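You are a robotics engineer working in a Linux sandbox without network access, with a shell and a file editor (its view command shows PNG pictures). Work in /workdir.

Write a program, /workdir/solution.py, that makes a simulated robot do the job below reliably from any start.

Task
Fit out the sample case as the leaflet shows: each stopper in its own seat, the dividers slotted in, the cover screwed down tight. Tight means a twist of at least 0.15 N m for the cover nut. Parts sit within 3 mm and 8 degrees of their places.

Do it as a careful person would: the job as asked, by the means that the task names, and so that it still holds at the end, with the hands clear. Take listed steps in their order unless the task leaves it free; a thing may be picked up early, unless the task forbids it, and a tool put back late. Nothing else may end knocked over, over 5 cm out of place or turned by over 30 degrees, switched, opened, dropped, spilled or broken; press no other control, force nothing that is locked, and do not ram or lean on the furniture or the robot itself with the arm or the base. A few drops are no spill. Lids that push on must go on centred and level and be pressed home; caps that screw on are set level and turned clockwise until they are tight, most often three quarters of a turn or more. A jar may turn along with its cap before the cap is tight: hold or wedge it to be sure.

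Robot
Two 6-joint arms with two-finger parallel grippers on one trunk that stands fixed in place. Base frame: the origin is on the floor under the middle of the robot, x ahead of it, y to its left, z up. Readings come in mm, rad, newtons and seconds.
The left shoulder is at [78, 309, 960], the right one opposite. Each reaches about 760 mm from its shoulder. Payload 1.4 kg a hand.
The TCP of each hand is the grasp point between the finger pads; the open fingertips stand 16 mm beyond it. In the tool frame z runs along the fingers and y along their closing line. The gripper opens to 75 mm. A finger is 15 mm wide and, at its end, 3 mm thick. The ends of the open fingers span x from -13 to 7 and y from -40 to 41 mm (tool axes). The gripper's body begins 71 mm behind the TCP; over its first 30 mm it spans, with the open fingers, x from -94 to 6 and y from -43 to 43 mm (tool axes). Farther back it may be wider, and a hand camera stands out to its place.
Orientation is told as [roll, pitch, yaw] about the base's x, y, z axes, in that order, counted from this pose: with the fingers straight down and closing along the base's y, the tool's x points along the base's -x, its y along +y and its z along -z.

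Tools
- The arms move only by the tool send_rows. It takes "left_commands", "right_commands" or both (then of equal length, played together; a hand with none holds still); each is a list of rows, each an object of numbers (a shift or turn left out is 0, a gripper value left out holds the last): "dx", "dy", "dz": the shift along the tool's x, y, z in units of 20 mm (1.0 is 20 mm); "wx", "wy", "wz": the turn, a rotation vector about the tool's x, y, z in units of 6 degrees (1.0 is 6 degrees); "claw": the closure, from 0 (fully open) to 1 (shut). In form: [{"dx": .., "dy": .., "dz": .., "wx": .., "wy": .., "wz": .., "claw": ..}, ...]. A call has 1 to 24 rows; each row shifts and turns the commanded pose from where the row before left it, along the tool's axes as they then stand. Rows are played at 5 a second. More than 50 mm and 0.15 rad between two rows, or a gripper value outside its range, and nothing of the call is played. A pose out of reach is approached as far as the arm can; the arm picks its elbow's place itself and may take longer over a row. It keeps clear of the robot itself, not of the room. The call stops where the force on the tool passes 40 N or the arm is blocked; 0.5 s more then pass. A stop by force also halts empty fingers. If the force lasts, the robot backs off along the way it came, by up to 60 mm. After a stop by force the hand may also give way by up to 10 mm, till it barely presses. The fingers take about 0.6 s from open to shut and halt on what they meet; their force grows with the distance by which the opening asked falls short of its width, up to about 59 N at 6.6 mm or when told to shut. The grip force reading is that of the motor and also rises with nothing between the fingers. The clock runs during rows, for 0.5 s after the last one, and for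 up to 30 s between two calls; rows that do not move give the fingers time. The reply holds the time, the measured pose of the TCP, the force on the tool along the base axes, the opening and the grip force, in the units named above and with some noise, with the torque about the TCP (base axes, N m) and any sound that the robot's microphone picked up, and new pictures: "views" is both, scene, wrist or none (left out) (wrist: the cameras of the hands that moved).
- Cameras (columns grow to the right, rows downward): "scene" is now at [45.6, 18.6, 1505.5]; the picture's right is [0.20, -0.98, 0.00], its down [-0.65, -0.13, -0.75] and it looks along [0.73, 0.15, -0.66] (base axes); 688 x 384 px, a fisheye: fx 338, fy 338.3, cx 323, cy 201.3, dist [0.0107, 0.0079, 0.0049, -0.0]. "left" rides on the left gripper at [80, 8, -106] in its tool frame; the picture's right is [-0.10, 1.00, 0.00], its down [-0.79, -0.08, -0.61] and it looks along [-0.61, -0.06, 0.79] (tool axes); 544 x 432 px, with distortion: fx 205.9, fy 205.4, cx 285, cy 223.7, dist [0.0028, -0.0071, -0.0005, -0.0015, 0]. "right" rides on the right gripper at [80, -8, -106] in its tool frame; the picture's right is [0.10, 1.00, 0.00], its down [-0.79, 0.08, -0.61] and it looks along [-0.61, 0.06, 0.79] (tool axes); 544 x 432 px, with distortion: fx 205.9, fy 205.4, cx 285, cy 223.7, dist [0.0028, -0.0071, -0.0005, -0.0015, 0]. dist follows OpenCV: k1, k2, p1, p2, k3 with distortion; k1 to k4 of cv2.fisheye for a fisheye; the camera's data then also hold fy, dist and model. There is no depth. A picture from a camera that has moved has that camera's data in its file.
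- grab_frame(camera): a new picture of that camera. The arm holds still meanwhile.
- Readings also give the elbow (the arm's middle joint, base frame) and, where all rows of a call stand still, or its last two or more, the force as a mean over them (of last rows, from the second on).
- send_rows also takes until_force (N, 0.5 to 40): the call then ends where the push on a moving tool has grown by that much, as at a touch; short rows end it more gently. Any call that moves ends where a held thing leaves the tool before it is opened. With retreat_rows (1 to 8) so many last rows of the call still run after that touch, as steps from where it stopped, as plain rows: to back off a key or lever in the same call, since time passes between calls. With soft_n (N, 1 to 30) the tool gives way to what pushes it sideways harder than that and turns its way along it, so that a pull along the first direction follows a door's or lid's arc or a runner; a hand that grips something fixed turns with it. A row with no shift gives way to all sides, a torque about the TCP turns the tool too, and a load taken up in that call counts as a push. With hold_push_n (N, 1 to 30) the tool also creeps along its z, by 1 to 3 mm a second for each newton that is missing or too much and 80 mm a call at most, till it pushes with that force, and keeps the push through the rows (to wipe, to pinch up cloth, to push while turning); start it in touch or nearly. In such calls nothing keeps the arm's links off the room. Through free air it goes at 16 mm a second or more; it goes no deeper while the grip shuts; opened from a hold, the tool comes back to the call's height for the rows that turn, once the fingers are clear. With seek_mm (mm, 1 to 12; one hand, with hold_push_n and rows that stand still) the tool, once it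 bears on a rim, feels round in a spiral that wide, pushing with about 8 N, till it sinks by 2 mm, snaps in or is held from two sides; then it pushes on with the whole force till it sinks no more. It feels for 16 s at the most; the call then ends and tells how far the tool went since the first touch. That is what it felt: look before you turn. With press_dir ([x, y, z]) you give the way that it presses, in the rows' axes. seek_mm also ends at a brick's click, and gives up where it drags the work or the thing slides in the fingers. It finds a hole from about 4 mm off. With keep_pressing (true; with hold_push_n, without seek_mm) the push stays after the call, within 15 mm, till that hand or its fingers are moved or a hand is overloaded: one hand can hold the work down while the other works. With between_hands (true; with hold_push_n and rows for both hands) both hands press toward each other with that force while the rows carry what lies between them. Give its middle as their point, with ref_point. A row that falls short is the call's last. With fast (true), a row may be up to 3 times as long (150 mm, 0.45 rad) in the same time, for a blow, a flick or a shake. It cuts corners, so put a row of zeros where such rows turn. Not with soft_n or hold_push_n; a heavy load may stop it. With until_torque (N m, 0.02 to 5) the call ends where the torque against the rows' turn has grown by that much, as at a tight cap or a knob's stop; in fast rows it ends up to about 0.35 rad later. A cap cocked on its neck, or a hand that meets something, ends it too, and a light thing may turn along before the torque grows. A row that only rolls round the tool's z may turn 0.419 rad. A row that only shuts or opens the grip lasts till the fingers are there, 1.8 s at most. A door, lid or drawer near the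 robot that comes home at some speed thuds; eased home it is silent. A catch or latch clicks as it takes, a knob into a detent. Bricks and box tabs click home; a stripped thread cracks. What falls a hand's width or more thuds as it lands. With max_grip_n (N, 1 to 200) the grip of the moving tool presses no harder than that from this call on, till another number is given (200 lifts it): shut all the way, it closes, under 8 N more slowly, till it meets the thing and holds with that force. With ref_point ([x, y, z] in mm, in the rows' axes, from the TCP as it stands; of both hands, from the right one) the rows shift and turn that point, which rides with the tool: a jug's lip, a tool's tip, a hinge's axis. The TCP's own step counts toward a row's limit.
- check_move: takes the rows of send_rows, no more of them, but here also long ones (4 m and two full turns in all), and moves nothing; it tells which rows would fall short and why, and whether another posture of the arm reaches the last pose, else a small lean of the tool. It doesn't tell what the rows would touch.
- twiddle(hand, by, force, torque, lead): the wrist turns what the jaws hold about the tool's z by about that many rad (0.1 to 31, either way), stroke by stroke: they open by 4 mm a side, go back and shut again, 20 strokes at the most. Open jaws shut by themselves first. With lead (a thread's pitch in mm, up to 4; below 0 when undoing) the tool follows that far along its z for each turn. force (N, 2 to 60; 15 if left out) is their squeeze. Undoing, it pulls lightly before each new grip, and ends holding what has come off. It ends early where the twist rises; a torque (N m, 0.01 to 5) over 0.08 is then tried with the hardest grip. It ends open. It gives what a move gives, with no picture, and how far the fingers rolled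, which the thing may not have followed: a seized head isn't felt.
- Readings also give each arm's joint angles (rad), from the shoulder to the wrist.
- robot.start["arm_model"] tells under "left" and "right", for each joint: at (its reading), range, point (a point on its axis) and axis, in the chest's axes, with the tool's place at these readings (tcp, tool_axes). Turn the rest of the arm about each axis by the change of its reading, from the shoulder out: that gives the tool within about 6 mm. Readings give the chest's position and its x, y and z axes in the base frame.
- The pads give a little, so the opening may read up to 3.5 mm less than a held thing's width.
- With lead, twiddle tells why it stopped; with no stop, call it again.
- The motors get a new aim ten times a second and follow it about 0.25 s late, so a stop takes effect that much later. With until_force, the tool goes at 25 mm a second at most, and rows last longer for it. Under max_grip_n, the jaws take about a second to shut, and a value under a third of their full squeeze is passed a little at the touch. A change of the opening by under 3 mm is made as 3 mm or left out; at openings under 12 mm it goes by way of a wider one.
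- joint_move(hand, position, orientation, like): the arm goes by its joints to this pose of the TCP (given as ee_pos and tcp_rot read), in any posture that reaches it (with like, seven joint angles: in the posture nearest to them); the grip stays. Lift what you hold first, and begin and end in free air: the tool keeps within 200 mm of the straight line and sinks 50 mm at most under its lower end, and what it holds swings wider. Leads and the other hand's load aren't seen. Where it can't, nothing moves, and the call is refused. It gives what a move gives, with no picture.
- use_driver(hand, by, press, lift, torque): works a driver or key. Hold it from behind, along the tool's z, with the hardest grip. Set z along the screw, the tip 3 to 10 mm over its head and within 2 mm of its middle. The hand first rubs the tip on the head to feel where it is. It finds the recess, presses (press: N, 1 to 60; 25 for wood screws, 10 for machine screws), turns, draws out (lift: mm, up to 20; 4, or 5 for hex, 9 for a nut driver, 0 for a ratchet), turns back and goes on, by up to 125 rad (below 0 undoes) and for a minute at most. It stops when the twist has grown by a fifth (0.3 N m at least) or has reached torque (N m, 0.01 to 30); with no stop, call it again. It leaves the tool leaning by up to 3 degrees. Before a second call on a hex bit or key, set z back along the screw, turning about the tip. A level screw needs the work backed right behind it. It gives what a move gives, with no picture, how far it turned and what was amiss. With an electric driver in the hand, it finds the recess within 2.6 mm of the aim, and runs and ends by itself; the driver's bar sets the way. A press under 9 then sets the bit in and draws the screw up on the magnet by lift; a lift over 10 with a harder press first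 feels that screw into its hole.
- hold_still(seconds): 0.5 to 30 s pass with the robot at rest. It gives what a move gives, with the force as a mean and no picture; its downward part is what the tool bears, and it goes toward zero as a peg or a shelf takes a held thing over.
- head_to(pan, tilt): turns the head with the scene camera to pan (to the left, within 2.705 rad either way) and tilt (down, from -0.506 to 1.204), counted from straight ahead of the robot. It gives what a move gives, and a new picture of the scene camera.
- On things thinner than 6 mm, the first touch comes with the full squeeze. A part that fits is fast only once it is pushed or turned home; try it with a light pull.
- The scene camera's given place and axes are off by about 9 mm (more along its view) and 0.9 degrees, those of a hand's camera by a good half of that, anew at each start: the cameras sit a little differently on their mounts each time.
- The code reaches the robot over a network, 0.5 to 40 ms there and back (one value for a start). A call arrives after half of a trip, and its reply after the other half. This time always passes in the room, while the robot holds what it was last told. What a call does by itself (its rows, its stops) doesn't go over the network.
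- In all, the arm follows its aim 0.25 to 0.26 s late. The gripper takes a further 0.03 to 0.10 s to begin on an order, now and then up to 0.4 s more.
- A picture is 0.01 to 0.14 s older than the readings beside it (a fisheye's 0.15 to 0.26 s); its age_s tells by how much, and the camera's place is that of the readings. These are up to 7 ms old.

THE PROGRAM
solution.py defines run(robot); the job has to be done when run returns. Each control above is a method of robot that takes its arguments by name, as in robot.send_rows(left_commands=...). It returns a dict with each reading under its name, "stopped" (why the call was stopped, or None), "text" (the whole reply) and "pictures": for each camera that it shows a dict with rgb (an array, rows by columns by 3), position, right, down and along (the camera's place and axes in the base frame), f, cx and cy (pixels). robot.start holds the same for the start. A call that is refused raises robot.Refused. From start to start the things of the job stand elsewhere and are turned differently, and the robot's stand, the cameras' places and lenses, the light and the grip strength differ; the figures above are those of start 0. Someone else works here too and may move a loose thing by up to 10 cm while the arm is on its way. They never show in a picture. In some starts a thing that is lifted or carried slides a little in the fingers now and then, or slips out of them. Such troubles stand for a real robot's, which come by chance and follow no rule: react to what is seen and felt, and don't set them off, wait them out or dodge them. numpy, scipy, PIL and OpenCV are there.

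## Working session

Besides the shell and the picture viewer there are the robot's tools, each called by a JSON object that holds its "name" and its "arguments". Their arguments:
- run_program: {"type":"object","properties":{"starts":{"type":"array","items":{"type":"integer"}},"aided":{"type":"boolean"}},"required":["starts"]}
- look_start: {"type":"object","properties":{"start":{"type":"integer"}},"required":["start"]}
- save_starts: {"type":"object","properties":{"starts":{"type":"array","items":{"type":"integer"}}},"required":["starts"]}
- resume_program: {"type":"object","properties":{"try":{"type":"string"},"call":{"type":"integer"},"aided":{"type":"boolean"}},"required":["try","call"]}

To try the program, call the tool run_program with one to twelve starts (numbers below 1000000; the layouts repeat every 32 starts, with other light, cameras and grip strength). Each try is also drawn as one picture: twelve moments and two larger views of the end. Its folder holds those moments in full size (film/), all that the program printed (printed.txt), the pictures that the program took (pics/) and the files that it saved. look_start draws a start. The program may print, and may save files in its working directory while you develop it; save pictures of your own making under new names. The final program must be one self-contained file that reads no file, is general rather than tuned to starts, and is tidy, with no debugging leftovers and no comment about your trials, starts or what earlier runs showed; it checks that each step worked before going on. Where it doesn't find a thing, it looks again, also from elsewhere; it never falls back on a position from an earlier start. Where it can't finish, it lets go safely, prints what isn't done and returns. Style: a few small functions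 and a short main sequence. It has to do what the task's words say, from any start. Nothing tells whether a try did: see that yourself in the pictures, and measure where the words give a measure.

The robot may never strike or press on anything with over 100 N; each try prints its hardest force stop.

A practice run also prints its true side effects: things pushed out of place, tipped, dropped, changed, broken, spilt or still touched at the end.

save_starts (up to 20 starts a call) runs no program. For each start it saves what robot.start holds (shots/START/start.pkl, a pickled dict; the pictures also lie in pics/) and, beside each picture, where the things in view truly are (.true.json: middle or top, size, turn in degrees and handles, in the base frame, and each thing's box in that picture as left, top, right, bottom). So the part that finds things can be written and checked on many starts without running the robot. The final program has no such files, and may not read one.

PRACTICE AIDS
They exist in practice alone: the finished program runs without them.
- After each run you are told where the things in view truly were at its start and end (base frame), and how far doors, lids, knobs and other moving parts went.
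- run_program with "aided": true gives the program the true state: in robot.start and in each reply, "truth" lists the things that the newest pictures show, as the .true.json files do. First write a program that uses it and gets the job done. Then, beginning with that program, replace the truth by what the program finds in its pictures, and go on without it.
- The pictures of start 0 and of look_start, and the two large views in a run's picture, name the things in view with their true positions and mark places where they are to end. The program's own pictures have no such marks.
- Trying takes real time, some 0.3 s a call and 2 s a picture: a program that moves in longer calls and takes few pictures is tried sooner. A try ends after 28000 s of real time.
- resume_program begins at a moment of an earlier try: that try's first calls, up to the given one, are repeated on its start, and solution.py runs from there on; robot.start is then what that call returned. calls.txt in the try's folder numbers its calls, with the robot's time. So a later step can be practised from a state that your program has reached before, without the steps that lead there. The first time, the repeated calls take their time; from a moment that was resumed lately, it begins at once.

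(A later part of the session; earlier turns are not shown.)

```bash
cd /workdir && sed -n 296,672p src/60_steps.py
```

```text
def nut_grip(bench, nut, most=44):
    """The nut's arm and a hand pose for it that leans no more than it has to, or None."""
    arm = nut_arm(bench, nut)
    toward = heading(nut.place - arm.base) - nut.yaw
    hands = [nut.pose @ tips_at(3 * UP, toward + side, lean) for side in (0, 20, -20, 40, -40, 60, -60, 80, -80) for lean in range(0, most + 1, 4)]
    hand = max(hands, key=lambda T: bench.ease(arm, T, 42, nut) - 20 * T[2, 2])
    return (arm, hand) if arm.room(hand) > 0.05 and bench.gap(hand, 42, nut) > 0.5 else None


def park_nut(bench, nut):
    """Sets a nut aside, at the side of the arm that is to screw it on."""
    place = bare_place(bench, nut_arm(bench, nut), 220)
    take_small(bench, nut, nut_grip, 15, 17)
    set_down(bench, nut_arm(bench, nut), nut, place)


def shove_case(bench, goal, way, hooks, opening):
    """Slides the case ahead (way 1) or back (way -1) with both fingers, set on it in one of these hand poses."""
    case = bench.case
    behind = lambda hook, height: moved(hook, (-14 * way, 0, height))
    room = lambda hook, arm: min(0.25, *(arm.room(T @ behind(hook, 60)) for T in (case.pose, goal)))
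    short = lambda: way * (goal[0, 3] - case.place[0])
    hook, arm = max(product(hooks, bench.arms), key=lambda option: room(*option))
    bench.other(arm).rest()
    arm.jaws(opening)
    for _ in range(3):
        arm.travel(case.pose @ behind(hook, 50))
        if bench.observe(arm, case, 3) < 10:
            break
    arm.glide(case.pose @ behind(hook, 0))
    target = goal
    for _ in range(3):
        if short() < 6:
            break
        arm.glide(target @ hook, step=8, push=max(way, 0))
        pushed = arm.pose @ inv(hook)
        case.at(flat(*pushed[:2, 3], TABLE, heading(pushed[:3, 0])))
        bench.observe(arm, case, 5)
        log("case", case.place, case.yaw, arm.side, hook[:3, 2], pushed[:3, 3])  # DEV
        target = moved(target, (way * short(), 0, 0))
    arm.glide(case.pose @ behind(hook, 0), arm.above(case.pose @ behind(hook, 0), 60))
    if short() > 15:
        raise Trouble("the case doesn't slide")


def draw_case(bench):
    """Draws the case by its front wall to where both hands reach its studs straight down, between the tray and the cover."""
    area = grid((400, 0), (120, 160), 4, TABLE)
    edge = area[(bare_table(bench, bench.scene(), area).mean(1) > 0.5).argmax(), 0, 0]
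    right, left = (put(t.pose, t.corners)[:, 1] for t in (bench.tray, bench.cover))
    log("edge", edge, right.max(), left.min())  # DEV
    bench.working_place = flat(np.clip(edge + 50, 432, 446), np.clip((right.max() + left.min()) / 2, -8, 8), TABLE)
    hooks = [tips_at((26 * np.tan(np.radians(lean)) - 64.5, 0, 20), 0, lean) for lean in range(30, 46, 3)]
    shove_case(bench, bench.working_place, -1, hooks, 75)


def return_case(bench):
    """Pushes the closed case back: first by its handle, until there is room for the hand in front of it."""
    case = bench.case
    if case.place[0] < 450:
        shove_case(bench, case.pose @ flat(472 - case.place[0], 0, 0), 1, [tips_at((-16, 0, WALL + 8), 0, 36)], 26)
    shove_case(bench, moved(case.home, (-22, 0, 0)), 1, [tips_at((-90, 0, 20), 0, lean) for lean in range(30, 46, 3)], 75)


# ---------------------------------------------------------------- the stoppers

def stopper_grip(bench, stopper):
    """An arm and a hand pose that leave room both where the stopper is and at its seat, or None."""
    sides = range(-80, 81, 20) if stopper.round else [0, 180]
    here, options = stopper.pose @ flat(0, 0, 0, -stopper.yaw * stopper.round), []
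    for arm, lean in product(bench.arms, range(4, 37, 4)):
        grips = [tips_at((0, 0, stopper.hold), side, lean) for side in sides]
        pick, place = (np.array([bench.ease(arm, T @ G, stopper.width + spare, stopper) for G in grips]) - 0.01 * np.abs(sides)
                       for T, spare in ((here, 14), (bench.case.pose @ moved(stopper.seat, 3 * UP), 8)))
        options.append((pick.max() + place.max() - 0.12 * lean, arm, here @ grips[pick.argmax()]))
    worth, arm, hand = max(options, key=lambda option: option[0])
    log(stopper.name, arm.side, worth, hand[:3, 2], arm.reply["t"])  # DEV
    return (arm, hand) if worth > -20 and bench.gap(hand, stopper.width + 14, stopper) > 0.5 else None


def edge_into_ring(bench, arm, stopper, seat):
    """Sets the stopper's edge into the ring, draws it against the ring's wall and lays it level."""
    radius = stopper.corners[:, 0].max()
    toes, tip = [put(flat(0, 0, 0, yaw), (radius, 0, 0)) for yaw in range(0, 360, 30)], 0.32 * radius
    hand = lambda toe: bench.case.pose @ seat @ tipped(toe, 0, 0, tip) @ inv(stopper.local)
    toe = max(toes, key=lambda toe: bench.ease(arm, hand(toe), stopper.width, stopper) + 0.05 * (hand(toe) @ arm.eye)[2, 3])
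    for _ in range(4):
        carry(bench, arm, stopper, seat @ tipped(toe, RING + 10, -2.5, tip))
        arm.lower(*aim(bench, arm, stopper, seat @ tipped(toe, RING, -2.5, tip), [toe], 1.0), 4)
        carry(bench, arm, stopper, seat @ tipped(toe, 0, 3, tip), step=1.5, push=1)
        log(" drawn", (inv(bench.case.pose @ seat) @ stopper.pose)[:3, 3], heights(stopper, [toe]))  # DEV
        for aside in (0, 3, -3):
            carry(bench, arm, stopper, seat @ frame(np.cross(UP, toe) * aside / radius) @ tipped(toe, -2, 2, 0), step=5, push=1)
            log(" level", (inv(bench.case.pose @ seat) @ stopper.pose)[:3, 3])  # DEV
            if heights(stopper, [(0, 0, 0)])[0] < 1.5:
                return arm.press(3, stopper.place)
    raise Trouble(f"the {stopper.name} doesn't go into its ring")


def seat_stopper(bench, stopper):
    take_small(bench, stopper, stopper_grip, 10, 14)
    arm = bench.holder(stopper)
    seats = [stopper.seat @ T for T in turns(range(0, 360, 10 if stopper.round else 180))]
    hand = lambda seat: bench.case.pose @ seat @ inv(stopper.local)
    seat = max(seats, key=lambda T: bench.ease(arm, hand(T), stopper.width + 8, stopper) - 0.01 * abs(heading(-hand(T)[:3, 0])))
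    bring(bench, arm, stopper, moved(seat, 45 * UP))
    if stopper.round:
        edge_into_ring(bench, arm, stopper, seat)
    else:
        enter(bench, arm, stopper, seat, [(x, 0, 0) for x in (-20, 20)], BOX, 0.8, max(BOX - stopper.hold, 0))
    let_go(arm, stopper, bench.case, 8)
    arm.glide(arm.above(arm.pose, 25), step=5)
    return arm


def off_seat(bench, stopper):
    return put(inv(bench.case.pose @ stopper.seat), stopper.centre) - stopper.middle


def in_seat(bench, stopper, within):
    log(" off seat", off_seat(bench, stopper), askew(stopper, stopper.pose))  # DEV
    return norm(off_seat(bench, stopper)) < within and askew(stopper, stopper.pose) < 5.5


def inspect(bench, arm, stopper):
    """Looks at a stopper in its seat from two sides, so that a slant shows."""
    bench.other(arm).rest()
    arm.jaws(40)
    views = []
    for roll in sorted((-70, 70), key=lambda roll: roll * arm.q[5]):
        arm.travel(arm.over(stopper.on(bench.case, stopper.seat).place + 85 * UP, 5, roll), TABLE + 85)
        views.append(arm.view())
    bench.observe(arm, bench.case, view=views[1])
    bench.align(views[0], None, {}, bench.group(bench.case), spread(2, 0.4), widths=[1], good=FAIR)
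    for _ in range(2):
        if not bench.align(Views(views), None, {stopper: spread(1, 6 - 6 * stopper.spin)}, sway=STEADY, widths=[1]):
            raise Trouble(f"the {stopper.name} isn't in its seat")
    log(" inspected", stopper.match, stopper.seen, askew(stopper, stopper.pose))  # DEV


def put_stopper(bench, stopper, within=2.1):
    """Seats a stopper, unless it sits already, and looks whether it does. One that jams in its ring is pressed home."""
    arm = bench.right if in_seat(bench, stopper, within) else seat_stopper(bench, stopper)
    if stopper.astray:      # it has just been seen in its seat from three sides
        stopper.on(bench.case).astray = False
    else:
        inspect(bench, arm, stopper)
    for force in (14, 20, 23):
        if stopper.round and (askew(stopper, stopper.pose) > 3.5 or off_seat(bench, stopper)[2] > 1.3):
            arm, top = bench.nearest(stopper.place), np.r_[stopper.centre[:2], TABLE + FLOOR + stopper.corners[:, 2].max()]
            press_on(bench, arm, stopper, arm.over(top, ahead=16), force)
            inspect(bench, arm, stopper)
    if not in_seat(bench, stopper, within):
        raise Trouble(f"the {stopper.name} doesn't sit right")


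def check_stopper(bench, stopper):
    put_stopper(bench, stopper, 2.9)


# ---------------------------------------------------------------- the dividers
# A divider can only be gripped squarely if its plane passes near the shoulder, so its rack is turned for that.
# Its heel is the end at the hand, its toe the other one.

def face(arm, plate):
    """Makes the plate's nearer end its heel. Tells which way along its x leads away from the arm."""
    plate.local = plate.local @ flat(0, 0, 0, 180 * (put(inv(plate.pose), arm.base)[1] > 0))
    return -np.sign(put(inv(plate.pose), arm.base)[0])


def heel_grip(plate, lean, slant=0):
    return tips_at((0, -plate.hold, 23), 90 + slant, lean)


def square_grip(bench, arm, plate, rack_pose=None):
    """A grip near the heel of a divider in its rack, or None. Its clips let it tilt a little toward the arm.
    For a pose that the rack is yet to be given, some reach is kept in hand."""
    pose = upright(plate) if rack_pose is None else rack_pose @ inv(plate.base.pose) @ upright(plate)
    away = -np.sign(put(inv(pose), arm.base)[0])
    for lean, tilt in product(range(30, 53 if rack_pose is None else 47, 2), (0, 0.06)):
        grip = frame(R=turn((0, -away * tilt * (lean > 40), 0))) @ heel_grip(plate, lean)
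        if arm.room(pose @ grip) > min(0.3, 1.45 - lean / 40) and bench.gap(pose @ grip, 18, plate.base) > 3:
            return grip
    return None


def astride(bench, arm, plate, grip, opening):
    """Lowers the open fingers to both sides of a divider."""
    bench.other(arm).rest()
    arm.jaws(opening)
    arm.travel(arm.lifted(upright(plate) @ grip, 28))
    if bench.observe(arm, plate) > 25:
        raise Trouble(f"the {plate.name} is being moved")
    arm.poise(upright(plate) @ grip, TIPS, 2, 22, tilt=3)
    arm.lower(upright(plate) @ grip, TIPS)


def swing(plate, yaw):
    """A turn of the long divider and its rack about the point that stays when its heel is moved."""
    pivot = upright(plate) @ flat(0, 40, 0)
    return pivot @ flat(0, 0, 0, yaw) @ inv(pivot)


def plan_hook(bench, arm, plate):
    """How to draw the long divider within reach with one pad behind its top edge: cost, grip, opening and shift."""
    away, pose = face(arm, plate), upright(plate)
    needed = next((yaw for yaw in range(50) if square_grip(bench, arm, plate, swing(plate, -away * yaw) @ plate.base.pose) is not None), 50)
    shift = put(swing(plate, -away * min(needed + 3, 20)) @ pose, (0, -130, 0)) - put(pose, (0, -130, 0))
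    wedge = lambda slant, lean, _: np.degrees(np.arctan(np.tan(np.radians(lean)) * np.sin(np.radians(slant))))
    others = [t for t in bench.things if t is not plate]
    ways = sorted(product(range(15, 80, 5), range(36, 61, 3), range(15, 76, 15)), key=lambda way: max(wedge(*way), 30) + 0.1 * way[2])
    for depth, (slant, lean, roll), opening in product((12, 10, 8), ways, (30, 42)):
        grip = tool((5 * away, -130, 37), 90 - away * slant, lean, away * roll) \
            @ frame((-5.5, away * opening / 2, depth / np.cos(np.radians(lean)) - 16))
        if arm.room(pose @ grip) > 0.06:
            points = put(pose @ grip, hand_points(opening))
            if min(t.gap(np.vstack([points, points + shift])) for t in others) > 7 \
                    and plate.gap(points) > 0 and plate.gap(points + 6 * away * pose[:3, 0]) > 1:
                return wedge(slant, lean, roll) + 2 * needed - 10 * depth, grip, opening, shift - 5 * away * pose[:3, 0]
    return np.inf, None, 0, None


def draw_long_rack(bench, arm):
    """Draws one end of the long divider toward the robot, until a hand can take it."""
    plate, rack = bench.long_divider, bench.long_rack
    bench.other(arm).rest()
    for _ in range(6):
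        away = face(arm, plate)
        arm.jaws(75)
        arm.travel(arm.over(put(plate.pose, (-60 * away, -60, 85)), 25))
        bench.observe(arm, plate, 6)
        rack.home = rack.pose if rack.home is None else rack.home
        log(" rack", plate.base.place, plate.base.yaw, plate.local[:3, 3], np.degrees(angle(plate.local)))  # DEV
        if square_grip(bench, arm, plate, rack.pose) is not None:
            return
        cost, grip, opening, shift = plan_hook(bench, arm, plate)
        if grip is None:
            break
        log("hook", arm.side, cost, grip[:3, 2], opening, shift)  # DEV
        astride(bench, arm, plate, grip, opening)
        arm.glide(moved(arm.pose, shift), step=3, push=0.5)
        rack.at(swing(plate, -away * np.degrees((norm(shift) - 5) / 170)) @ rack.pose)
        arm.glide(arm.lifted(arm.pose, 35), step=6)
    raise Trouble("the long divider stays out of reach")


def turn_back(bench, rack):
    """Pushes on a clip of an empty rack until the rack is turned about as it was."""
    arm = min(bench.arms, key=lambda arm: norm(put(rack.pose, rack.clips) - arm.base, axis=1).min())
    bench.other(arm).rest()
    tips = lambda clip, way, mm: arm.over(put(rack.pose, clip + mm * way + 11 * UP), 30, 70, ahead=16)
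    for _ in range(5):
        off = heading((inv(rack.pose) @ rack.home)[:3, 0])
        log(" off home", off, rack.place - rack.home[:3, 3])  # DEV
        lever = lambda clip, way: np.sign(off) * np.cross(clip, way)[2]
        if abs(off) < 20:
            return
        pushes = [push for push in product(rack.clips, np.vstack([np.eye(3)[:2], -np.eye(3)[:2]])) if lever(*push) > 40]
        clip, way = min(pushes, key=lambda push: norm(put(rack.pose, push[0]) - arm.base) + push[0] @ push[1])
        behind = (rack.corners[:, :2] ** 2).sum(1).max() / lever(clip, way)
        goal = lambda yaw: tips(clip, way, np.radians(yaw) * (behind + lever(clip, way)) - 13)
        yaw = next((yaw for yaw in np.arange(min(abs(off) - 11, 15), 3, -1) if arm.room(goal(yaw)) > 0.03), 0)
        if not yaw:
            break
        arm.jaws(10)
        arm.travel(arm.lifted(tips(clip, way, -28), 25))
        bench.observe(arm, rack, 3)
        arm.poise(tips(clip, way, -28), TIPS, 3, 15, tilt=4)
        arm.lower(tips(clip, way, -28), TIPS)
        back, pivot = arm.lifted(tips(clip, way, -24), 45), frame(np.sign(off) * behind * np.cross(UP, way))
        arm.glide(goal(yaw), step=4)
        rack.at(rack.pose @ pivot @ flat(0, 0, 0, np.sign(off) * yaw) @ inv(pivot))
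        arm.glide(back)
        bench.observe(arm, rack, 6)
    if abs(off) > 28:
        raise Trouble(f"the {rack.name} stays turned")


def slide_rack(arm, rack, goal):
    """Slides the short rack toward a pose, as far as the arm reaches, by the divider in the fingers."""
    hold = inv(rack.pose) @ arm.pose
    way = [rack.pose] + list(takewhile(lambda T: arm.room(T @ hold) > 0.05, (between(rack.pose, goal, k / 20) for k in range(1, 21))))
    arm.glide(*(T @ hold for T in way[::-4][::-1]), step=5)
    arm.relax()
    rack.at(way[-1])
    log(" slid", len(way), goal[:3, 3], heading(goal[:3, 0]))  # DEV


def turn_rack(bench, arm, plate, goal):
    """Brings the short rack toward a pose, by one of its dividers. The jaws first turn it square to them."""
    rack, away = plate.base, face(arm, plate)
    forks = ((heel_grip(plate, 46, -away * slant), slant) for slant in range(0, 60, 2))
    grip, slant = next((G, slant) for G, slant in forks if arm.room(upright(plate) @ G) > 0.12 or slant == 58)
    log("fork", slant, rack.place, rack.yaw)  # DEV
    astride(bench, arm, plate, moved(grip, (6 * away * np.sin(np.radians(slant)), 0, 2)),
            20 * np.tan(np.radians(slant)) + 18 / np.cos(np.radians(slant)))
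    pivot = frame(put(plate.pose, (0, -plate.hold, 0)))
    arm.jaws(0, 30)
    rack.at(pivot @ flat(0, 0, 0, -away * slant) @ inv(pivot) @ rack.pose)
    with suppress(Trouble):
        bench.observe(arm, plate, 5)
    log(" turned", rack.place, rack.yaw, arm.opening, plate.local[:3, 3])  # DEV
    slide_rack(arm, rack, goal)
    arm.jaws(20)
    arm.glide(arm.lifted(arm.pose, 45))
    view = arm.view()
    bench.observe(arm, plate, 4, view)
    bench.align(view, arm, {plate: 4 * plate.play}, sway=STEADY, widths=[1], good=plate.match)
    log(" dragged", rack.place, rack.yaw, plate.local[:3, 3])  # DEV


def handy_place(bench, arm, rack, plates):
    """The pose nearest to the rack's home, clear of the other things, in which its dividers are within reach."""
    away, others = face(arm, plates[0]), [t for t in bench.things[1:] if not t.rides(rack)]
    outline = grid((0, 0), (72, 72), 8, 4).reshape(-1, 3)
    moves = [m for m in product(range(0, 84, 3), range(-30, 1, 10), range(-30, 31, 10)) if np.hypot(*m[1:]) < 33]
    for yaw, x, y in sorted(moves, key=lambda m: max(m[0], 12) + 0.12 * len(plates) * np.hypot(*m[1:])):
        pose = moved(rack.home @ flat(0, 0, 0, -away * yaw), (x, y, 0))
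        if all(square_grip(bench, arm, p, moved(pose, (3 * len(plates) - 3, 0, 0))) is not None for p in plates[::-1]) \
                and min(t.gap(put(pose, outline)) for t in others) > 2:
            return pose
    raise Trouble("there is no room to turn the short rack")


def unrack(bench, plate):
    """Takes a divider out of its rack. Of the short ones the farthest comes first, and the last one slides the rack back."""
    rack, arm, plates = plate.base, bench.right, bench.group(plate.base)[1:]
    if rack is bench.long_rack:
        arm = min(bench.arms, key=lambda arm: plan_hook(bench, arm, plate)[0])
        draw_long_rack(bench, arm)
    rack.home = rack.pose if rack.home is None else rack.home
    for each in plates:
        face(arm, each)
    for _ in range(3):
        if rack is bench.short_rack and square_grip(bench, arm, plate) is None:
            turn_rack(bench, arm, plates[0], handy_place(bench, arm, rack, plates))
    grip, homeward = square_grip(bench, arm, plate), rack is bench.short_rack and len(plates) == 1
    if grip is None:
        raise Trouble(f"the {plate.name} is out of reach")
    log(plate.name, arm.side, grip[:3, 2], arm.room(upright(plate) @ grip), arm.reply["t"])  # DEV
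    goal = handy_place(bench, arm, rack, plates) if homeward else None
    take(bench, arm, plate, upright(plate) @ grip, 200)
    if homeward:
        slide_rack(arm, rack, goal)
    lifted, way = arm.lifted(arm.pose, 22), -plate.pose[:3, 1] if plates[1:] else -np.eye(3)[0]
    free = takewhile(lambda T: bench.gap(T, 4, rack) > 8 and arm.room(T) > 0.05, (moved(lifted, mm * (way + UP / 9)) for mm in range(10, 141, 10)))
    arm.glide(lifted, step=4)
    arm.glide([lifted, *free][-1])


def loose_grips(plate):
    """Hand poses from above, across a divider however it lies, each with the width that it meets and its merit."""
    best, depths = (plate.hold, (5, 13)) if abs(plate.pose[2, 2]) > 0.84 else (46, (5, 13, 37))
    for end, back in product((1, -1), (16, 46, plate.hold)):
        section, along = put(plate.pose, [(0, -end * back, z) for z in np.linspace(0, 37, 38)]), heading(end * plate.pose[:3, 1])
        low, high = section[:, 2].min(), section[:, 2].max()
        for z, slant, lean in product({max(high - depth, low - 0.5) for depth in depths}, range(-36, 37, 12), range(16, 53, 4)):
            part, skew = section[section[:, 2] > z], np.radians(abs(slant))
            width = (norm((part[0] - part[-1])[:2]) + 4) / np.cos(skew) + 15 * np.tan(skew)
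            merit = (low - z) / 4 - abs(back - best) / 6 - abs(slant) / 4 - abs(lean - 34) / 8
            yield tips_at(np.r_[part.mean(0)[:2], z], along + slant, lean), width, merit


def hand_over(bench, giver, plate):
    """Holds a divider, gripped by its edges, upright for the other hand to take by its faces, if there is room for both."""
    taker, grip = bench.other(giver), heel_grip(plate, 40)
    plate.local = plate.local @ flat(0, 0, 0, 180 * (inv(plate.local)[1, 3] < 0))
    places = [bench.case.pose @ flat(x, 0, 160, 90 - 90 * taker.sign + yaw) for x in (100, 120, 140) for yaw in (0, 10, -10, 20, -20)]
    room = lambda place, flip: min(giver.room(place @ flip @ inv(plate.local)), taker.room(place @ grip) - 0.2)
    place, flip = max(product(places, (np.eye(4), frame(2 * plate.middle, DOWN))), key=lambda way: room(*way))
    apart = giver.hand.gap(put(plate.pose @ flip @ grip, hand_points(26)))
    log(" meeting", room(place, flip), apart, flip[2, 2], inv(plate.local)[:3, 3])  # DEV
    if room(place, flip) > 0.05 and apart > 15:
        giver.travel(place @ flip @ inv(plate.local), CLEAR + 50, step=25)
        bench.observe_held(giver, plate)
```

```bash
cd /workdir && cat src/50_bench.py
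```

```text
# ---------------------------------------------------------------- knowing where things are

FAIR, GOOD, FINE = 0.42, 0.55, 0.74                 # how well an outline matches
SWAY = spread((0, 0, 1.5), (0.3, 0.3, 0))           # how far a calibrated hand may be off in height and tilt
STEADY = np.zeros(6)
IN_CLIPS = spread((0.1, 2, 0), (0, 2, 0))           # how a divider sits in its rack


class Bench:
    """The robot, and what it knows of the things on the table."""

    def __init__(self, robot):
        self.robot, self.left, self.right = robot, Arm(robot, "left"), Arm(robot, "right")
        self.arms = self.left, self.right
        self.table, self.tray, self.cover = make_table(), make_tray(), make_cover()
        self.long_rack = make_rack("long rack", (18, 70), 60, (0,))
        self.short_rack = make_rack("short rack", (72, 55), 45, RACK_PLACES)
        self.stoppers = [t.on(self.tray, t.home) for t in make_stoppers()]
        self.case = make_case(self.stoppers)
        self.long_divider = make_long_divider().on(self.long_rack, flat(0, 0, BOARD), IN_CLIPS)
        self.short_dividers = [make_short_divider().on(self.short_rack, flat(x, 0, BOARD), IN_CLIPS) for x in RACK_PLACES]
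        self.studs = [make_stud().on(self.case, flat(x, y, WALL)) for x, y in STUDS]
        self.nuts = [make_nut() for _ in STUDS]
        self.small_things, self.dividers = self.stoppers + self.nuts, [self.long_divider, *self.short_dividers]
        self.parts, self.racks = [*self.small_things, *self.dividers, self.cover], (self.long_rack, self.short_rack)
        self.things, self.sights, self.scene_pose = [], [], None

    def group(self, thing):
        return [t for t in self.things if t.rides(thing)]

    def in_view(self, arm):
        return self.things + [self.left.hand, self.right.hand] if arm else self.things

    def plays(self, base):
        return {t: t.play for t in self.group(base) if t.play is not None}

    def other(self, arm):
        return self.left if arm is self.right else self.right

    def nearest(self, place):
        return min((arm for arm in self.arms if not self.held(arm)), key=lambda arm: norm(place[:2] - arm.base[:2]))

    def held(self, arm):
        return next((t for t in self.things if t.base is arm.hand), None)

    def holder(self, thing):
        return next((arm for arm in self.arms if thing.base is arm.hand), None)

    def scene(self):
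        for arm in self.arms:
            arm.rest(bool(self.held(arm)))
        return View(self.robot.grab_frame(camera="scene")["pictures"]["scene"], self.scene_pose)

    def align(self, view, arm, loose, wanted=None, sway=SWAY, starts=(None,), widths=(1, 3), good=GOOD, enough=FINE):
        """Fits the loose things to the picture, from several starts and ever more widely until it matches well.
        Keeps the best fit and tells its match, if that is good enough."""
        things = self.in_view(arm)
        wanted = wanted or [t for t in self.things if any(map(t.rides, loose))]
        state = lambda: (view.pose, [(t.local, t.seen, t.match) for t in things])

        def restore(camera, rest):
            view.pose = camera
            for thing, own in zip(things, rest):
                thing.local, thing.seen, thing.match = own

        before = state()
        best, kept = good, None
        for start, width in product(starts, widths):
            restore(*before)
            if start is not None:
                next(iter(loose)).at(start)
            match = fit(view, things, {t: s * width for t, s in loose.items()}, wanted, arm and arm.hand, sway)
            show(view, things, wanted, match)  # DEV
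            if match > best:
                best, kept = match, state()
            if match > max(enough, good):
                break
        if best < 0.62: restore(*before); dump(self, view, arm, loose, wanted, sway)  # DEV
        restore(*kept or before)
        if arm:
            arm.drift = arm.pose @ inv(arm.true(arm.q)) @ arm.drift
        return best if kept else 0

    def search(self, view, arm, thing, centre, half, yaws, z=TABLE, sway=SWAY, good=GOOD):
        """Looks for a thing in an area of a picture."""
        found = [best for best, *_ in spot(view, self.in_view(arm), thing, centre, half, turns(yaws), z, count=3)]
        log("  spot", thing.name, np.array([gain for gain, _ in found]))  # DEV
        return self.align(view, arm, {thing: thing.doubt(4)}, sway=sway, starts=[pose for _, pose in found], good=good)

    def close_view(self, place):
        """Pictures of a place from three sides, by the nearest free hand."""
        arm, views = self.nearest(place), []
        self.other(arm).rest()
        arm.jaws(75)
        for roll in (-85, 0, 85):
            pose = arm.raised(arm.over(np.array([place[0], min(place[1], LEFTMOST - 130), CLEAR]), 4, roll) @ frame((30, 0, 0)), 0)
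            if arm.room(pose) > 0:
                arm.travel(pose)
                views.append(arm.view())
        return Views(views or [self.scene()])

    def find(self, thing, centre, half, yaws, scene):
        """Looks for a thing on the table: from the head, and if need be from a hand."""
        if not (self.search(scene, None, thing, centre, half, yaws, sway=STEADY, good=FAIR if thing is self.case else 0.5)
                or self.search(self.close_view(np.array(centre)), None, thing, centre, half, yaws, sway=STEADY)):
            raise Trouble(f"the {thing.name} isn't to be seen")

    def clearance(self, thing):
        """How high a thing is above what lies under its middle. A large one may lean, and counts from the table."""
        drops = [body.hit(put(inv(t.pose), thing.centre), -t.pose[2:3, :3])[0]
                 for t in (self.case, self.tray, self.cover) for body in t.bodies if body.trust and thing in self.small_things]
        return put(thing.pose, thing.corners)[:, 2].min() - max(thing.centre[2] - min(drops, default=np.inf), TABLE)

    def pick_out(self, view, thing, place):
        """The best match for a part near a place, however it lies, and its pose."""
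        near = lambda t: np.all(np.abs(put(inv(t.pose), place)[:2]) < t.corners[:, :2].max(0) + thing.corners.max() + 40)
        bases = list(filter(near, (self.case, self.tray, *self.racks)))
        for base in bases:
            self.align(view, None, {base: base.doubt(3)} | self.plays(base), sway=STEADY, good=FAIR)
        for part, base in product(view.parts, bases[:1]):
            self.align(part, None, {}, self.group(base), spread(2, 0.4), widths=[1])
        others, best = [t.centre for t in self.parts if t is not thing], (0, None)
        loose, least = {thing: spread(4, 9 - 9 * thing.spin)}, GOOD if thing in self.small_things else FAIR
        found = [options for z in (0, 10, 24, 46)[:1 + 3 * len(bases)]
                 for options in spot(view, self.things, thing, place, 80, stances(thing), TABLE + z, count=3)]
        for options in sorted(found, key=lambda options: -options[0][0])[:6]:
            starts = [T for rank, (gain, T) in enumerate(options) if gain > -0.1 and (rank < 4 or abs(T[2, :3] @ thing.spin) > 0.5)]
            if seen := self.align(view, None, loose, sway=STEADY, starts=starts, widths=[1], good=0.25, enough=1):
                if thing.round and FAIR < seen < 0.8:       # it may lean on something
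                    starts = [frame(thing.centre, turn(0.6 * T[:3, 0])) @ moved(thing.pose, -thing.centre) for T in turns(range(0, 360, 60))]
                    seen = self.align(view, None, loose, sway=STEADY, starts=starts, widths=[1], good=seen + 0.1, enough=1) or seen
                seen = self.align(view, None, loose, sway=STEADY, widths=(0.4, 0.8), good=seen) or seen
            log("  gain", options[0][0], seen, thing.place, thing.pose[:3, :3] @ thing.axis) if seen > least else None  # DEV
            if seen > max(best[0], least) and thing.seen > 25 and self.clearance(thing) > -6 and norm(others - thing.centre, axis=1).min() > 12:
                best = seen, thing.pose
            if best[0] > 0.8:
                break
        return best

    def tell_edge(self, view, plate):
        """Tells from its notches which way round a divider lies."""
        def contrast(part, pose):
            points = put(pose, plate.notches + np.outer((-6, 0, 6), (0, 1, 0))[:, None])
            before, notch, behind = part.sample(part.tones, part.pixels(points))
            return np.minimum(norm(notch - before, axis=1), norm(notch - behind, axis=1)) @ part.shows(points[1])

        plate.at(max(plate.pose, plate.pose @ frame(2 * plate.middle, DOWN), key=lambda T: sum(contrast(part, T) for part in view.parts)))

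    def tell_side(self, view, nut):
        """Tells from the height of its dark hole which side of a nut is up."""
        over = frame(2 * nut.bodies[-1].middle, DOWN)
        pose, heights = nut.pose if nut.pose[2, 2] > 0 else nut.pose @ over, []
        bore = np.arange(5, 20, 0.25)[:, None, None] * UP + [2 * T[:3, 0] for T in turns(range(0, 360, 45))]
        for part in view.parts:
            self.align(part, None, {nut.at(pose): spread(3, 0)}, sway=STEADY)
            heights.append(bore[part.sample(part.tones, part.pixels(put(nut.pose, bore)))[..., 0].mean(1).argmin(), 0, 2])
        nut.at(pose @ over if np.median(heights) > 11.6 else pose)

    def find_part(self, thing, scene):
        """Looks closely for a part: wherever the head sees its like, and where it was. Gives the pictures."""
        last, best = thing.on(None).place.copy(), (0, None, None)
        hints = [top for top, *_ in spot(scene, self.things, thing, (590, 0), (240, 590), stances(thing), TABLE + 4, count=4)]
        hints = sorted(((gain - norm(T[:3, 3] - last) / 2000, *put(T, thing.middle)) for gain, T in hints), reverse=True)
        log("  hints", *np.array(hints)[:, :3])  # DEV
        thing.astray = True
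        for place in np.insert(np.array(hints)[:, 1:], int(hints[0][0] > 0.1), last, 0):
            view = self.close_view(place)
            best = max(best, (*self.pick_out(view, thing, place), view), key=lambda sight: sight[0])
            if best[0] > 0.65:
                break
        seen, pose, view = best
        thing.at(pose if seen else flat(*last))
        if not seen:
            raise Trouble(f"the {thing.name} isn't to be seen")
        if thing in self.dividers:
            self.tell_edge(view, thing)
        if thing in self.nuts and abs(pose[2, 2]) > 0.7:
            self.tell_side(view, thing)
        if self.clearance(thing) < 3:
            thing.at(moved(thing.pose, -self.clearance(thing) * UP))
        return view

    def look_again(self, *things):
        """Finds things anew that may have been moved or dropped, and what they may have knocked aside."""
        scene = self.scene()
        for thing in things:
            if thing in self.small_things and thing.base not in self.studs or thing in self.parts and not thing.base:
                view = self.find_part(thing, scene)
                near = lambda t: 0 < norm(t.place - thing.place) < thing.corners.max() + 50 and t.base not in self.studs
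                for neighbour in filter(near, self.nuts if self.cover.base else self.small_things):
                    if not self.align(view, None, {neighbour: neighbour.doubt(2)}, sway=STEADY, widths=[1], good=FAIR):
                        with suppress(Trouble):
                            self.find_part(neighbour, scene)
            elif not thing.base:
                with suppress(Trouble):     # what has fallen may hide it; it is looked at again before it is used
                    self.find(thing, thing.place, 130, thing.yaw + np.arange(-45, 46, 5), scene)
            log("  again", thing.name, thing.place, thing.yaw)  # DEV

    def observe_held(self, arm, thing, view=None):
        """Corrects a thing's place in the fingers, where it can slide and tip between the pads."""
        across = np.abs(thing.local[1, :3])
        slip = spread(1.2 - across, 0.3 + across * min(60 / np.abs(thing.corners).max(), 2))
        slip[5] *= not thing.round
        return self.align(view or arm.view(), arm, {thing: slip}, sway=STEADY, widths=(1, 3, 8), good=FAIR)

    def observe_across(self, helper, plate):
        """Corrects the place of the held cover, or a divider's within its own plane, as the other hand sees it against the case."""
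        view, slip = helper.view(), spread(1.5, 0.5) if plate is self.cover else spread((0, 1.5, 1.5), (1.2, 0, 0))
        self.align(view, helper, {}, self.group(self.case), spread(2, 0.4), good=FAIR)
        return self.align(view, helper, {plate: slip}, sway=STEADY, good=FAIR)

    def observe(self, arm, thing, mm=2.0, view=None):
        """Corrects a thing's place, as this arm sees it now, along with what it rides on. Tells by how much."""
        view, before, whole = view or arm.view(), thing.pose, thing.base or thing
        if thing.astray:        # it has been seen from three sides, while this picture may show little of it
            widths = (1, 3) if thing in self.dividers else [1]
            if not (self.align(view, arm, {thing: thing.doubt(mm)}, sway=STEADY, widths=widths) and thing.seen > 15):
                thing.at(before)
            return norm(thing.place - before[:3, 3])
        seen = self.align(view, arm, {whole: whole.doubt(mm)}, good=0.2)
        if seen < GOOD and whole not in self.small_things:
            around = whole.place, 40, whole.yaw + np.arange(-12, 13, 4)
            seen = self.search(view, arm, whole, *around, good=seen + 0.05) or seen
        if plays := self.plays(whole):
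            seen = self.align(view, arm, {whole: whole.doubt(1.5)} | plays, good=FAIR) or seen
        elif seen and thing is not whole:
            seen = self.align(view, arm, {thing: thing.doubt(1)}, sway=STEADY)
        if seen < (GOOD if thing in self.small_things else FAIR):
            raise Trouble(f"the {thing.name} isn't where it was")
        return norm(thing.place - before[:3, 3])

    def gap(self, T, opening, beside):
        """How near the hand in that pose comes to the things beside one."""
        points = put(T, hand_points(round(opening)))
        return min(t.gap(points) for t in self.things if not (t.rides(beside) or self.holder(t)))

    def ease(self, arm, T, opening, beside):
        """How much room a hand pose leaves the joints, and the fingers among the other things."""
        room = min(arm.room(T), arm.room(moved(T, 30 * UP)))
        return room - 99 if room < 0.03 else min(20 * room, 7) + np.interp(self.gap(T, opening, beside), (-15, 0, 5), (-45, 0, 5))

    def roomiest(self, arm, poses, opening, beside):
        return max(poses, key=lambda T: self.ease(arm, T, opening, beside))

    def calibrate(self):
        """Looks at the case from many sides to learn where the hands and their cameras truly are."""
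        self.sights = []
        for arm in self.arms:
            arm.jaws(40)
            eyes = []
            for x, y, z, lean, roll in POSTS:
                arm.travel(arm.over(self.case.place + [x, -y * arm.sign, z], lean, roll))
                view, case = arm.view(), self.case.pose
                sway = spread((0, 0, 8), (2, 2, 0)) / (1 + len(eyes)) ** 0.5
                if self.search(view, arm, self.case, self.case.place, 50, self.case.yaw + np.arange(-9, 10, 3), sway=sway):
                    sight, held = inv(self.case.pose) @ view.pose, arm.pose
                    fit(view, self.in_view(arm), {arm.hand: spread(6 / (1 + len(eyes)), 0.4)})
                    if arm.hand.match > GOOD:
                        eye = inv(arm.pose) @ view.pose
                        eyes.append(np.r_[eye[:3, 3], angle(eye)])
                        arm.eye = twist(np.median(eyes, 0))
                    self.sights.append((arm, arm.q + arm.backlash, sight))
                    self.case.at(case)
                    scatter = self.adjust()
            if len(eyes) < 3 or scatter > 2:
                raise Trouble(f"the {arm.side} hand's camera doesn't see the case and the fingers steadily")
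            log(arm.side, "eyes", len(eyes), np.std(eyes, 0) * [1, 1, 1, 57, 57, 57])  # DEV
            arm.rest()

    def adjust(self):
        """Sets the joint offsets and the case's place so that they explain all sights of the case. Tells how well."""
        start = self.case.pose

        def misses(x):
            self.case.at(start @ flat(20 * x[0], 20 * x[1], 0, 3 * x[2]))
            for arm, own in zip(self.arms, x[3:].reshape(2, 12)):
                arm.offsets, arm.tip, arm.drift = own[:6] * 0.025, twist(own[6:] * spread(1.5, 0.4)), np.eye(4)
            errors = [inv(arm.true(q - arm.backlash)) @ self.case.pose @ sight @ inv(arm.eye) for arm, q, sight in self.sights]
            errors = np.array([np.r_[E[:3, 3], 250 * angle(E)] for E in errors]).ravel()
            return np.r_[errors / (1 + (errors / 4) ** 2) ** 0.25, x]

        left = misses(least_squares(misses, np.zeros(27), ftol=1e-4).x)[:-27]
        if len(self.sights) % 8 == 0: log("  adjust", left.reshape(-1, 6).std(0), left.std(), self.case.place, self.case.yaw)  # DEV
        return left.std()

    def survey(self):
        """Finds the case, calibrates all three cameras on it, and then finds the rest."""
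        self.things, self.scene_pose = [self.table, self.case, *self.studs], None
        self.robot.head_to(pan=0, tilt=0.9)
        self.find(self.case, (585, 0), 160, range(-30, 31, 3), self.scene())
        self.calibrate()
        view, case = self.scene(), self.case.pose
        self.search(view, None, self.case, self.case.place, 50, self.case.yaw + np.arange(-6, 7, 3), sway=STEADY, good=0.3)
        view.pose = case @ inv(self.case.pose) @ view.pose
        self.case.at(case)
        if not self.align(view, None, {}, [self.case], spread(8, (0.7, 0.7, 1)), good=FAIR):
            raise Trouble("the case isn't to be seen")
        self.scene_pose = view.pose
        for things, *area in [([self.tray, *self.stoppers], (505, -345), 140, range(-40, 41, 4)),
                              ([self.short_rack, *self.short_dividers], (715, -310), 140, range(-60, 61, 6)),
                              ([self.long_rack, self.long_divider], (725, -20), (120, 180), range(-30, 31, 3)),
                              ([self.cover], (625, 315), 150, range(-130, -49, 5)),
                              *(([nut], (470, 0), (110, 240), [0]) for nut in self.nuts)]:
            self.things += things
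            self.find(things[0], *area, view)
        for nut, pose in zip(self.nuts, sorted((nut.pose for nut in self.nuts), key=lambda T: -T[1, 3])):
            nut.at(pose)
        self.case.home, self.cover.home = self.case.pose, self.cover.pose


POSTS = [(-60, 130, 170, 20, 0), (-20, 90, 125, 28, 0), (-30, 120, 120, 14, 95), (-40, 50, 115, 22, -95),
         (-140, 60, 120, 0, 0), (-120, 130, 115, 0, -60), (-10, 0, 115, 38, 30), (-110, -50, 120, 20, -30)]
```

```bash
cd /workdir && cat src/10_arm.py src/40_motion.py
```

```text
from contextlib import suppress
from functools import cache, partial
from itertools import accumulate, product, takewhile

import cv2
import numpy as np
from scipy.ndimage import gaussian_filter1d
from scipy.optimize import least_squares
from scipy.spatial import ConvexHull
from scipy.spatial.transform import Rotation

TABLE = 740.0
DOWN = np.diag([-1.0, 1.0, -1.0])
UP = np.array([0.0, 0, 1])


class Trouble(Exception):
    """A step that could not be done."""


def frame(p=(0, 0, 0), R=np.eye(3)):
    T = np.eye(4)
    T[:3, :3], T[:3, 3] = R, p
    return T


def turn(v):
    return cv2.Rodrigues(np.asarray(v, float))[0]


def angle(R):
    return Rotation.from_matrix(R[:3, :3]).as_rotvec()


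def flat(x, y, z, yaw=0.0):
    return frame((x, y, z), turn((0, 0, np.radians(yaw))))


def turns(yaws):
    return [flat(0, 0, 0, yaw) for yaw in yaws]


def heading(v):
    return np.degrees(np.arctan2(v[1], v[0]))


def put(T, points):
    return np.asarray(points, float) @ T[:3, :3].T + T[:3, 3]


def moved(T, shift):
    return frame(T[:3, 3] + shift, T[:3, :3])


def tool(p, azimuth, lean, roll=0.0):
    """The hand at p, its fingers leaning from straight down toward the azimuth."""
    R = turn((0, 0, np.radians(azimuth))) @ turn((0, -np.radians(lean), 0)) @ DOWN
    return frame(p, R @ turn((0, 0, -np.radians(roll))))


def tips_at(p, azimuth, lean):
    """The hand with the lower edge of its fingertips level with p, and their middle over it."""
    return tool(p + 5.5 * abs(np.sin(np.radians(lean))) * UP, azimuth, lean) @ frame((0, 0, -16))


def between(A, B, s):
    return frame(A[:3, 3] + s * (B[:3, 3] - A[:3, 3]), A[:3, :3] @ turn(s * angle(A[:3, :3].T @ B[:3, :3])))


inv = np.linalg.inv
norm = np.linalg.norm


# ---------------------------------------------------------------- the arms' geometry

UPPER, FORE, CROOK, WRIST, TOOL = 264.0, np.hypot(60, 245), np.arctan2(60, 245), 74.0, np.array([44, 0, 166.2])
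LOW, HIGH = np.array([-2.5, -1.5, 0.45, -1.5, 0.07, -2.02]), np.array([2.5, 2.0, 3.0, 1.5, 3.07, 2.02])


class Linkage:
    """The geometry of one arm. The left one is the right one's mirror image."""

    def __init__(self, side):
        self.side, self.sign = side, 1 if side == "right" else -1
        self.base = np.array([60, -300 * self.sign, 960.0])

    def links(self, q):
        s = self.sign
        steps = [(self.base, (0, 0, s * q[0])), ((20, 0, 0), (0, q[1], 0)), ((0, 0, UPPER), (0, q[2], 0)),
                 ((-60, 0, 245), (0, q[3], 0)), ((0, 0, WRIST), (s * (q[4] - np.pi / 2), 0, 0)),
                 ((0, 0, 0), (0, 0, s * q[5])), (TOOL, (0, 0, 0))]
        return list(accumulate((frame(p, turn(v)) for p, v in steps), np.matmul))

    def fk(self, q):
        return self.links(q)[-1]

    def jacobian(self, q, point=None):
        *links, tcp = self.links(q)
        axes = [T[:3, k] * s for T, k, s in zip(links, (2, 1, 1, 1, 0, 2), (self.sign, 1, 1, 1, self.sign, self.sign))]
        arms = (tcp[:3, 3] if point is None else point) - np.array(links)[:, :3, 3]
        return np.vstack([np.cross(axes, arms).T, np.transpose(axes)])

    def ik(self, T):
        """Joint angles for a pose; too far a pose gives an elbow angle below its limit."""
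        x, y, z = T[:3, 3] - T[:3, :3] @ TOOL - self.base
        swing = np.arctan2(y, x)
        R = turn((0, 0, -swing)) @ T[:3, :3]
        pitch, wag, roll = np.arctan2(R[0, 2], R[2, 2]) % (2 * np.pi), -np.arcsin(R[1, 2]), np.arctan2(R[1, 0], R[1, 1])
        r, z = np.hypot(x, y) - 20 - WRIST * np.sin(pitch), z - WRIST * np.cos(pitch)
        bend = np.arccos(np.clip((r * r + z * z - UPPER ** 2 - FORE ** 2) / (2 * UPPER * FORE), -1, 1))
        lift = np.arctan2(r, z) - np.arctan2(FORE * np.sin(bend), UPPER + FORE * np.cos(bend))
        elbow = bend + CROOK
        return np.array([self.sign * swing, lift, elbow, pitch - lift - elbow, self.sign * wag + np.pi / 2, self.sign * roll])

    @staticmethod
    def slack(q):
        """How far the joints stay from their limits, in rad."""
        return min((q - LOW).min(), (HIGH - q).min())


# ---------------------------------------------------------------- moving an arm with soft, sticky joints

LAG = np.array([4.5, 21, 14, 11, 9, 8]) / 1000      # how far a sliding joint trails its command
BIAS = np.array([0, -2, -2, -2, 0, 0]) / 1000       # the command that leaves a joint unloaded
STICK = np.array([10, 27, 17, 13, 10, 12]) / 1000   # the short pulse that just makes a joint slip
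STIFFNESS = np.array([80, 80, 80, 10, 10, 10]) * 1000.0
CLEAR = TABLE + 115                                 # the height at which a hand passes over everything
LEFTMOST = 590                                      # beyond this, shelving stands close beside the table
BULK = np.array([*product((-94, 9), (-68, 68), (-55, -240)), *product([102], (-27, 27), [-115]), *product([0], (-40, 40), [16])])


class Arm(Linkage):
    """The hand is truly at drift @ fk(q + offsets) @ tip, and its camera at hand @ eye."""

    def __init__(self, robot, side):
        super().__init__(side)
        self.robot, self.hand = robot, Thing("hand", [])
        self.offsets, self.tip, self.drift = np.zeros(6), np.eye(4), np.eye(4)
        self.stick, self.q, self.backlash = np.array([STICK, STICK]), np.zeros(6), np.zeros(6)
        self.read(robot.start)
        self.eye = inv(self.reading) @ View(robot.start["pictures"][side]).pose
        self.sync()

    pose = property(lambda self: self.hand.pose)

    def true(self, q):
        return self.drift @ self.fk(q + self.backlash + self.offsets) @ self.tip

    def solve(self, T):
        return self.ik(inv(self.drift) @ T @ inv(self.tip)) - self.offsets - self.backlash

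    def room(self, T):
        """How far a pose leaves the joints from their limits (rad), or the hand from the shelving (100 mm)."""
        return min(self.slack(self.solve(T)), (LEFTMOST - put(T, BULK)[:, 1].max()) / 100)

    def facing(self, p, lean, roll=0.0):
        return tool(p, heading(p - self.base), lean, self.sign * roll)

    def over(self, p, lean=0, roll=0.0, ahead=0.0):
        """The hand at p, or that far behind it, leaning outward by at least that much and by as much as it takes to reach."""
        poses = [self.facing(p, more, roll) @ frame((0, 0, -ahead)) for more in range(lean, 58, 2)]
        return next((T for T in poses if self.room(T) > 0.2), poses[-1])

    def lifted(self, T, mm):
        """The pose raised by the shoulder alone, which takes no more reach."""
        return self.true(self.solve(T) - [0, mm / norm(T[:2, 3] - self.base[:2]), 0, 0, 0, 0])

    def above(self, T, mm):
        """The pose raised straight up, if that is within reach."""
        return max(moved(T, mm * UP), self.lifted(T, mm), key=lambda P: min(self.room(P), 0.15))

    def read(self, reply):
        R = Rotation.from_euler("xyz", reply[self.side + "_tcp_rot"]).as_matrix() @ DOWN
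        self.reading, self.opening = frame(reply[self.side + "_ee_pos"], R), reply[self.side + "_grip_width"]
        before, self.q, self.reply = self.q, self.ik(self.reading), reply
        self.backlash[0] = np.clip(self.backlash[0] + before[0] - self.q[0], -0.0025, 0.0025)
        self.hand.at(self.true(self.q)).bodies = hand_bodies(round(self.opening, 1))

    def view(self):
        return View(self.robot.grab_frame(camera=self.side)["pictures"][self.side], self.pose @ self.eye)

    def sync(self):
        """Makes the commanded pose known, by commanding the present one outright."""
        self.aim = self.reading
        rpy = Rotation.from_matrix(self.aim[:3, :3] @ DOWN).as_euler("xyz")
        with suppress(self.robot.Refused):
            self.read(self.robot.joint_move(hand=self.side, position=self.aim[:3, 3].tolist(), orientation=rpy.tolist()))

    def send(self, rows, **options):
        for k in range(0, len(rows), 24):
            self.read(self.robot.send_rows(**{self.side + "_commands": rows[k:k + 24]}, **options))
            if self.reply["stopped"]:
                why = self.reply["stopped"]
                log(" WHY", why[:110], self.reply[self.side + "_moment"][2])  # DEV
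                self.sync()
                raise Trouble(f"the {self.side} arm was stopped: {why}")

    def play(self, commands, **options):
        """Plays joint commands, one a row."""
        rows = []
        for q in commands:
            start, goal = self.aim, self.fk(np.clip(q, LOW - 0.05, HIGH + 0.03))
            whole = inv(start) @ goal
            n = int(max(norm(whole[:3, 3]) / 48, norm(angle(whole)) / 0.14)) + 1
            for k in range(n):
                pose = between(start, goal, (k + 1) / n)
                step, self.aim = inv(self.aim) @ pose, pose
                values = np.r_[step[:3, 3] / 20, np.degrees(angle(step)) / 6].tolist()
                rows.append(dict(zip(("dx", "dy", "dz", "wx", "wy", "wz"), values)))
        self.send(rows, **options)

    def jaws(self, opening, force=200):
        self.send([{"claw": float(np.clip(1 - opening / 75, 0, 1))}], max_grip_n=force)

    def follow(self, path, push=0.0, **options):
        """Follows joint angles, commanding ahead by what friction holds back, and pushing down with that force."""
        way = np.clip(np.diff(np.vstack([self.q, path]), axis=0) / 0.004, -1, 1)
        commands = list(path + BIAS + way * LAG - [self.jacobian(q)[2] * push / STIFFNESS for q in path])
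        self.play(commands + commands[-1:], **options)

    def line(self, goals, step):
        path, start = [], self.pose
        for goal in goals:
            whole = inv(start) @ goal
            n = int(max(norm(whole[:3, 3]), 300 * norm(angle(whole))) / step) + 1
            path += [self.solve(between(start, goal, (k + 1) / n)) for k in range(n)]
            start = goal

    def glide(self, *goals, step=15.0, **options):
        path = self.line(goals, step)
        if min(map(self.slack, path)) < min(self.slack(self.q), 0) - 0.03:
            raise Trouble(f"the {self.side} arm can't reach {goals[-1][:3, 3].round()}")
        self.follow(path, **options)
        if norm((self.pose - goals[-1])[:3, 3]) > 50:
            raise Trouble(f"the {self.side} arm is held up")

    def raised(self, T, z):
        """The pose lifted to at least that height, and leant outward and drawn in if it takes that."""
        rise, outward = max(z - T[2, 3], 0), flat(0, 0, 0, heading(T[:3, 3] - self.base))
        poses = [frame(T[:3, 3] + rise * UP - 100 * lean * outward[:3, 0], turn(-lean * outward[:3, 1]) @ T[:3, :3])
                 for lean in np.arange(0, 0.4, 0.02)]
        return next((P for P in poses if self.room(P) > 0.02), self.lifted(T, rise))

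    def travel(self, goal, clear=CLEAR, step=35.0):
        """Goes up, across and down."""
        self.drift = np.eye(4)
        self.sync()
        start, end = self.raised(self.pose, clear), self.raised(goal, clear)
        ways = [(start, end)] + [[self.raised(self.true(q), clear) for q in np.linspace(self.solve(T), self.solve(end), 12)]
                                 for T in (start, self.lifted(self.pose, max(clear - self.pose[2, 3], 0) + 30))]
        across = max(ways, key=lambda way: min(0, *map(self.slack, self.line(way, step))))
        self.glide(*across, goal, step=step)

    def rest(self, laden=False):
        """Moves the hand out of the way. A laden one stays over the table and keeps its lean."""
        x, y, lean = (440, 450, np.degrees(np.arccos(min(-self.pose[2, 2], 0.97)))) if laden else (300, 480, 10)
        goal = self.facing(np.array([x, -y * self.sign, 950]), lean)
        if norm(goal[:3, 3] - self.pose[:3, 3]) > 40:
            self.travel(goal, CLEAR + 50 if laden else TABLE + 100)

    def landing(self, goal, marks, joints):
        """Where the marks (points that ride with the hand) would land if only these joints moved:
        the joint angles, the sideways miss in mm and the tilt in degrees."""
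        q = self.q.copy()
        for _ in range(4):
            T = self.true(q)
            J = np.array([self.jacobian(q + self.offsets, p) for p in put(T, marks)])
            miss, tilt = put(goal, marks) - put(T, marks), angle(goal @ inv(T))
            rows = np.vstack([*J[:, :2], *0.2 * J[:, 2:3], 30 * J[:, 2].mean(0), 15 * J[0, 3:]])
            wants = np.r_[miss[:, :2].ravel(), 0.2 * miss[:, 2], 30 * miss[:, 2].mean(), 15 * tilt]
            q[joints] += np.linalg.lstsq(rows[:, joints], wants)[0]
        return q, norm(miss[:, :2], axis=1).max(), np.degrees(norm(tilt))

    def nudge(self, change):
        """Moves joints a little by a short pulse, and learns how much of it their friction takes."""
        start, way, size = self.q, np.sign(change), np.abs(change)
        side = (way > 0).astype(int), range(6)
        pulse = start + BIAS + way * (self.stick[side] + size + np.minimum(size * [0.6, 0, 0.2, 0.6, 0.6, 0.6], 0.007))
        self.play([pulse, pulse, start + BIAS + change])
        short = way * np.clip(start + change - self.q, -0.006, 0.006)
        self.stick[side] = np.clip(self.stick[side] + 0.5 * short, 0.4 * STICK, 2 * STICK)
        log("    nudge", change * 1000, (self.q - start) * 1000)  # DEV

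    def height(self, goal, marks):
        return (put(self.pose, marks) - put(goal, marks))[:, 2].mean()

    def poise(self, goal, marks, within, above=0.0, tilt=1.2):
        """Sets the hand that far above the goal, such that lowering the shoulder alone lands the marks on it."""
        play = max(within, 1.2) + 0.25 * above
        levers = np.array([500, 500, 500, 240, 170, 44 + norm(marks, axis=1).max()])
        lowest = np.inf
        for count in range(16):
            _, miss, lean = self.landing(goal, marks, [1])
            lowest = min(lowest, self.height(goal, marks))
            log("   poise %.2f %.2f h %.1f" % (miss, lean, self.height(goal, marks)))  # DEV
            if miss < within and lean < 1.5 * tilt and abs(self.height(goal, marks) - above) < play:
                return True
            if count > 5 and lowest > above + play + 5:
                break
            q, miss, lean = self.landing(goal, marks, [1, 3, 4, 5])
            if miss > 0.6 * within or lean > tilt:
                q = self.solve(goal)
            change = q - self.q - [0, above / norm(goal[:2, 3] - self.base[:2]), 0, 0, 0, 0]
            self.nudge(change * (np.abs(change) * levers > [0.7, 0.7 * play, 2, 0.4 * within, 0.3 * within, 0.3 * within]))
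        self.stick = np.array([STICK, STICK])
        return False

    def lower(self, goal, marks, beyond=0.0):
        """Lowers the shoulder alone to that far beyond the goal. Tells how high above the goal the marks stay."""
        q, start = self.landing(moved(goal, -beyond * UP), marks, [1])[0], self.q
        steps = int(abs(q[1] - start[1]) / 0.008) + 1
        way = np.sign(q - start) * (LAG + STICK) / 2
        self.play([start + (q - start) * min(k / steps, 1) + way + BIAS for k in range(1, steps + 2)])
        return self.height(goal, marks)

    def press(self, force, point):
        """Bears down on what lies under the point."""
        load = self.jacobian(self.q + self.offsets, point)[2] * -force / STIFFNESS
        push = self.q + BIAS + [0, LAG[1], 0, 0, 0, 0]
        self.play([push + load * share for share in (0.3, 0.7, 1, 1)])

    def relax(self):
        self.play([self.q + BIAS])
```

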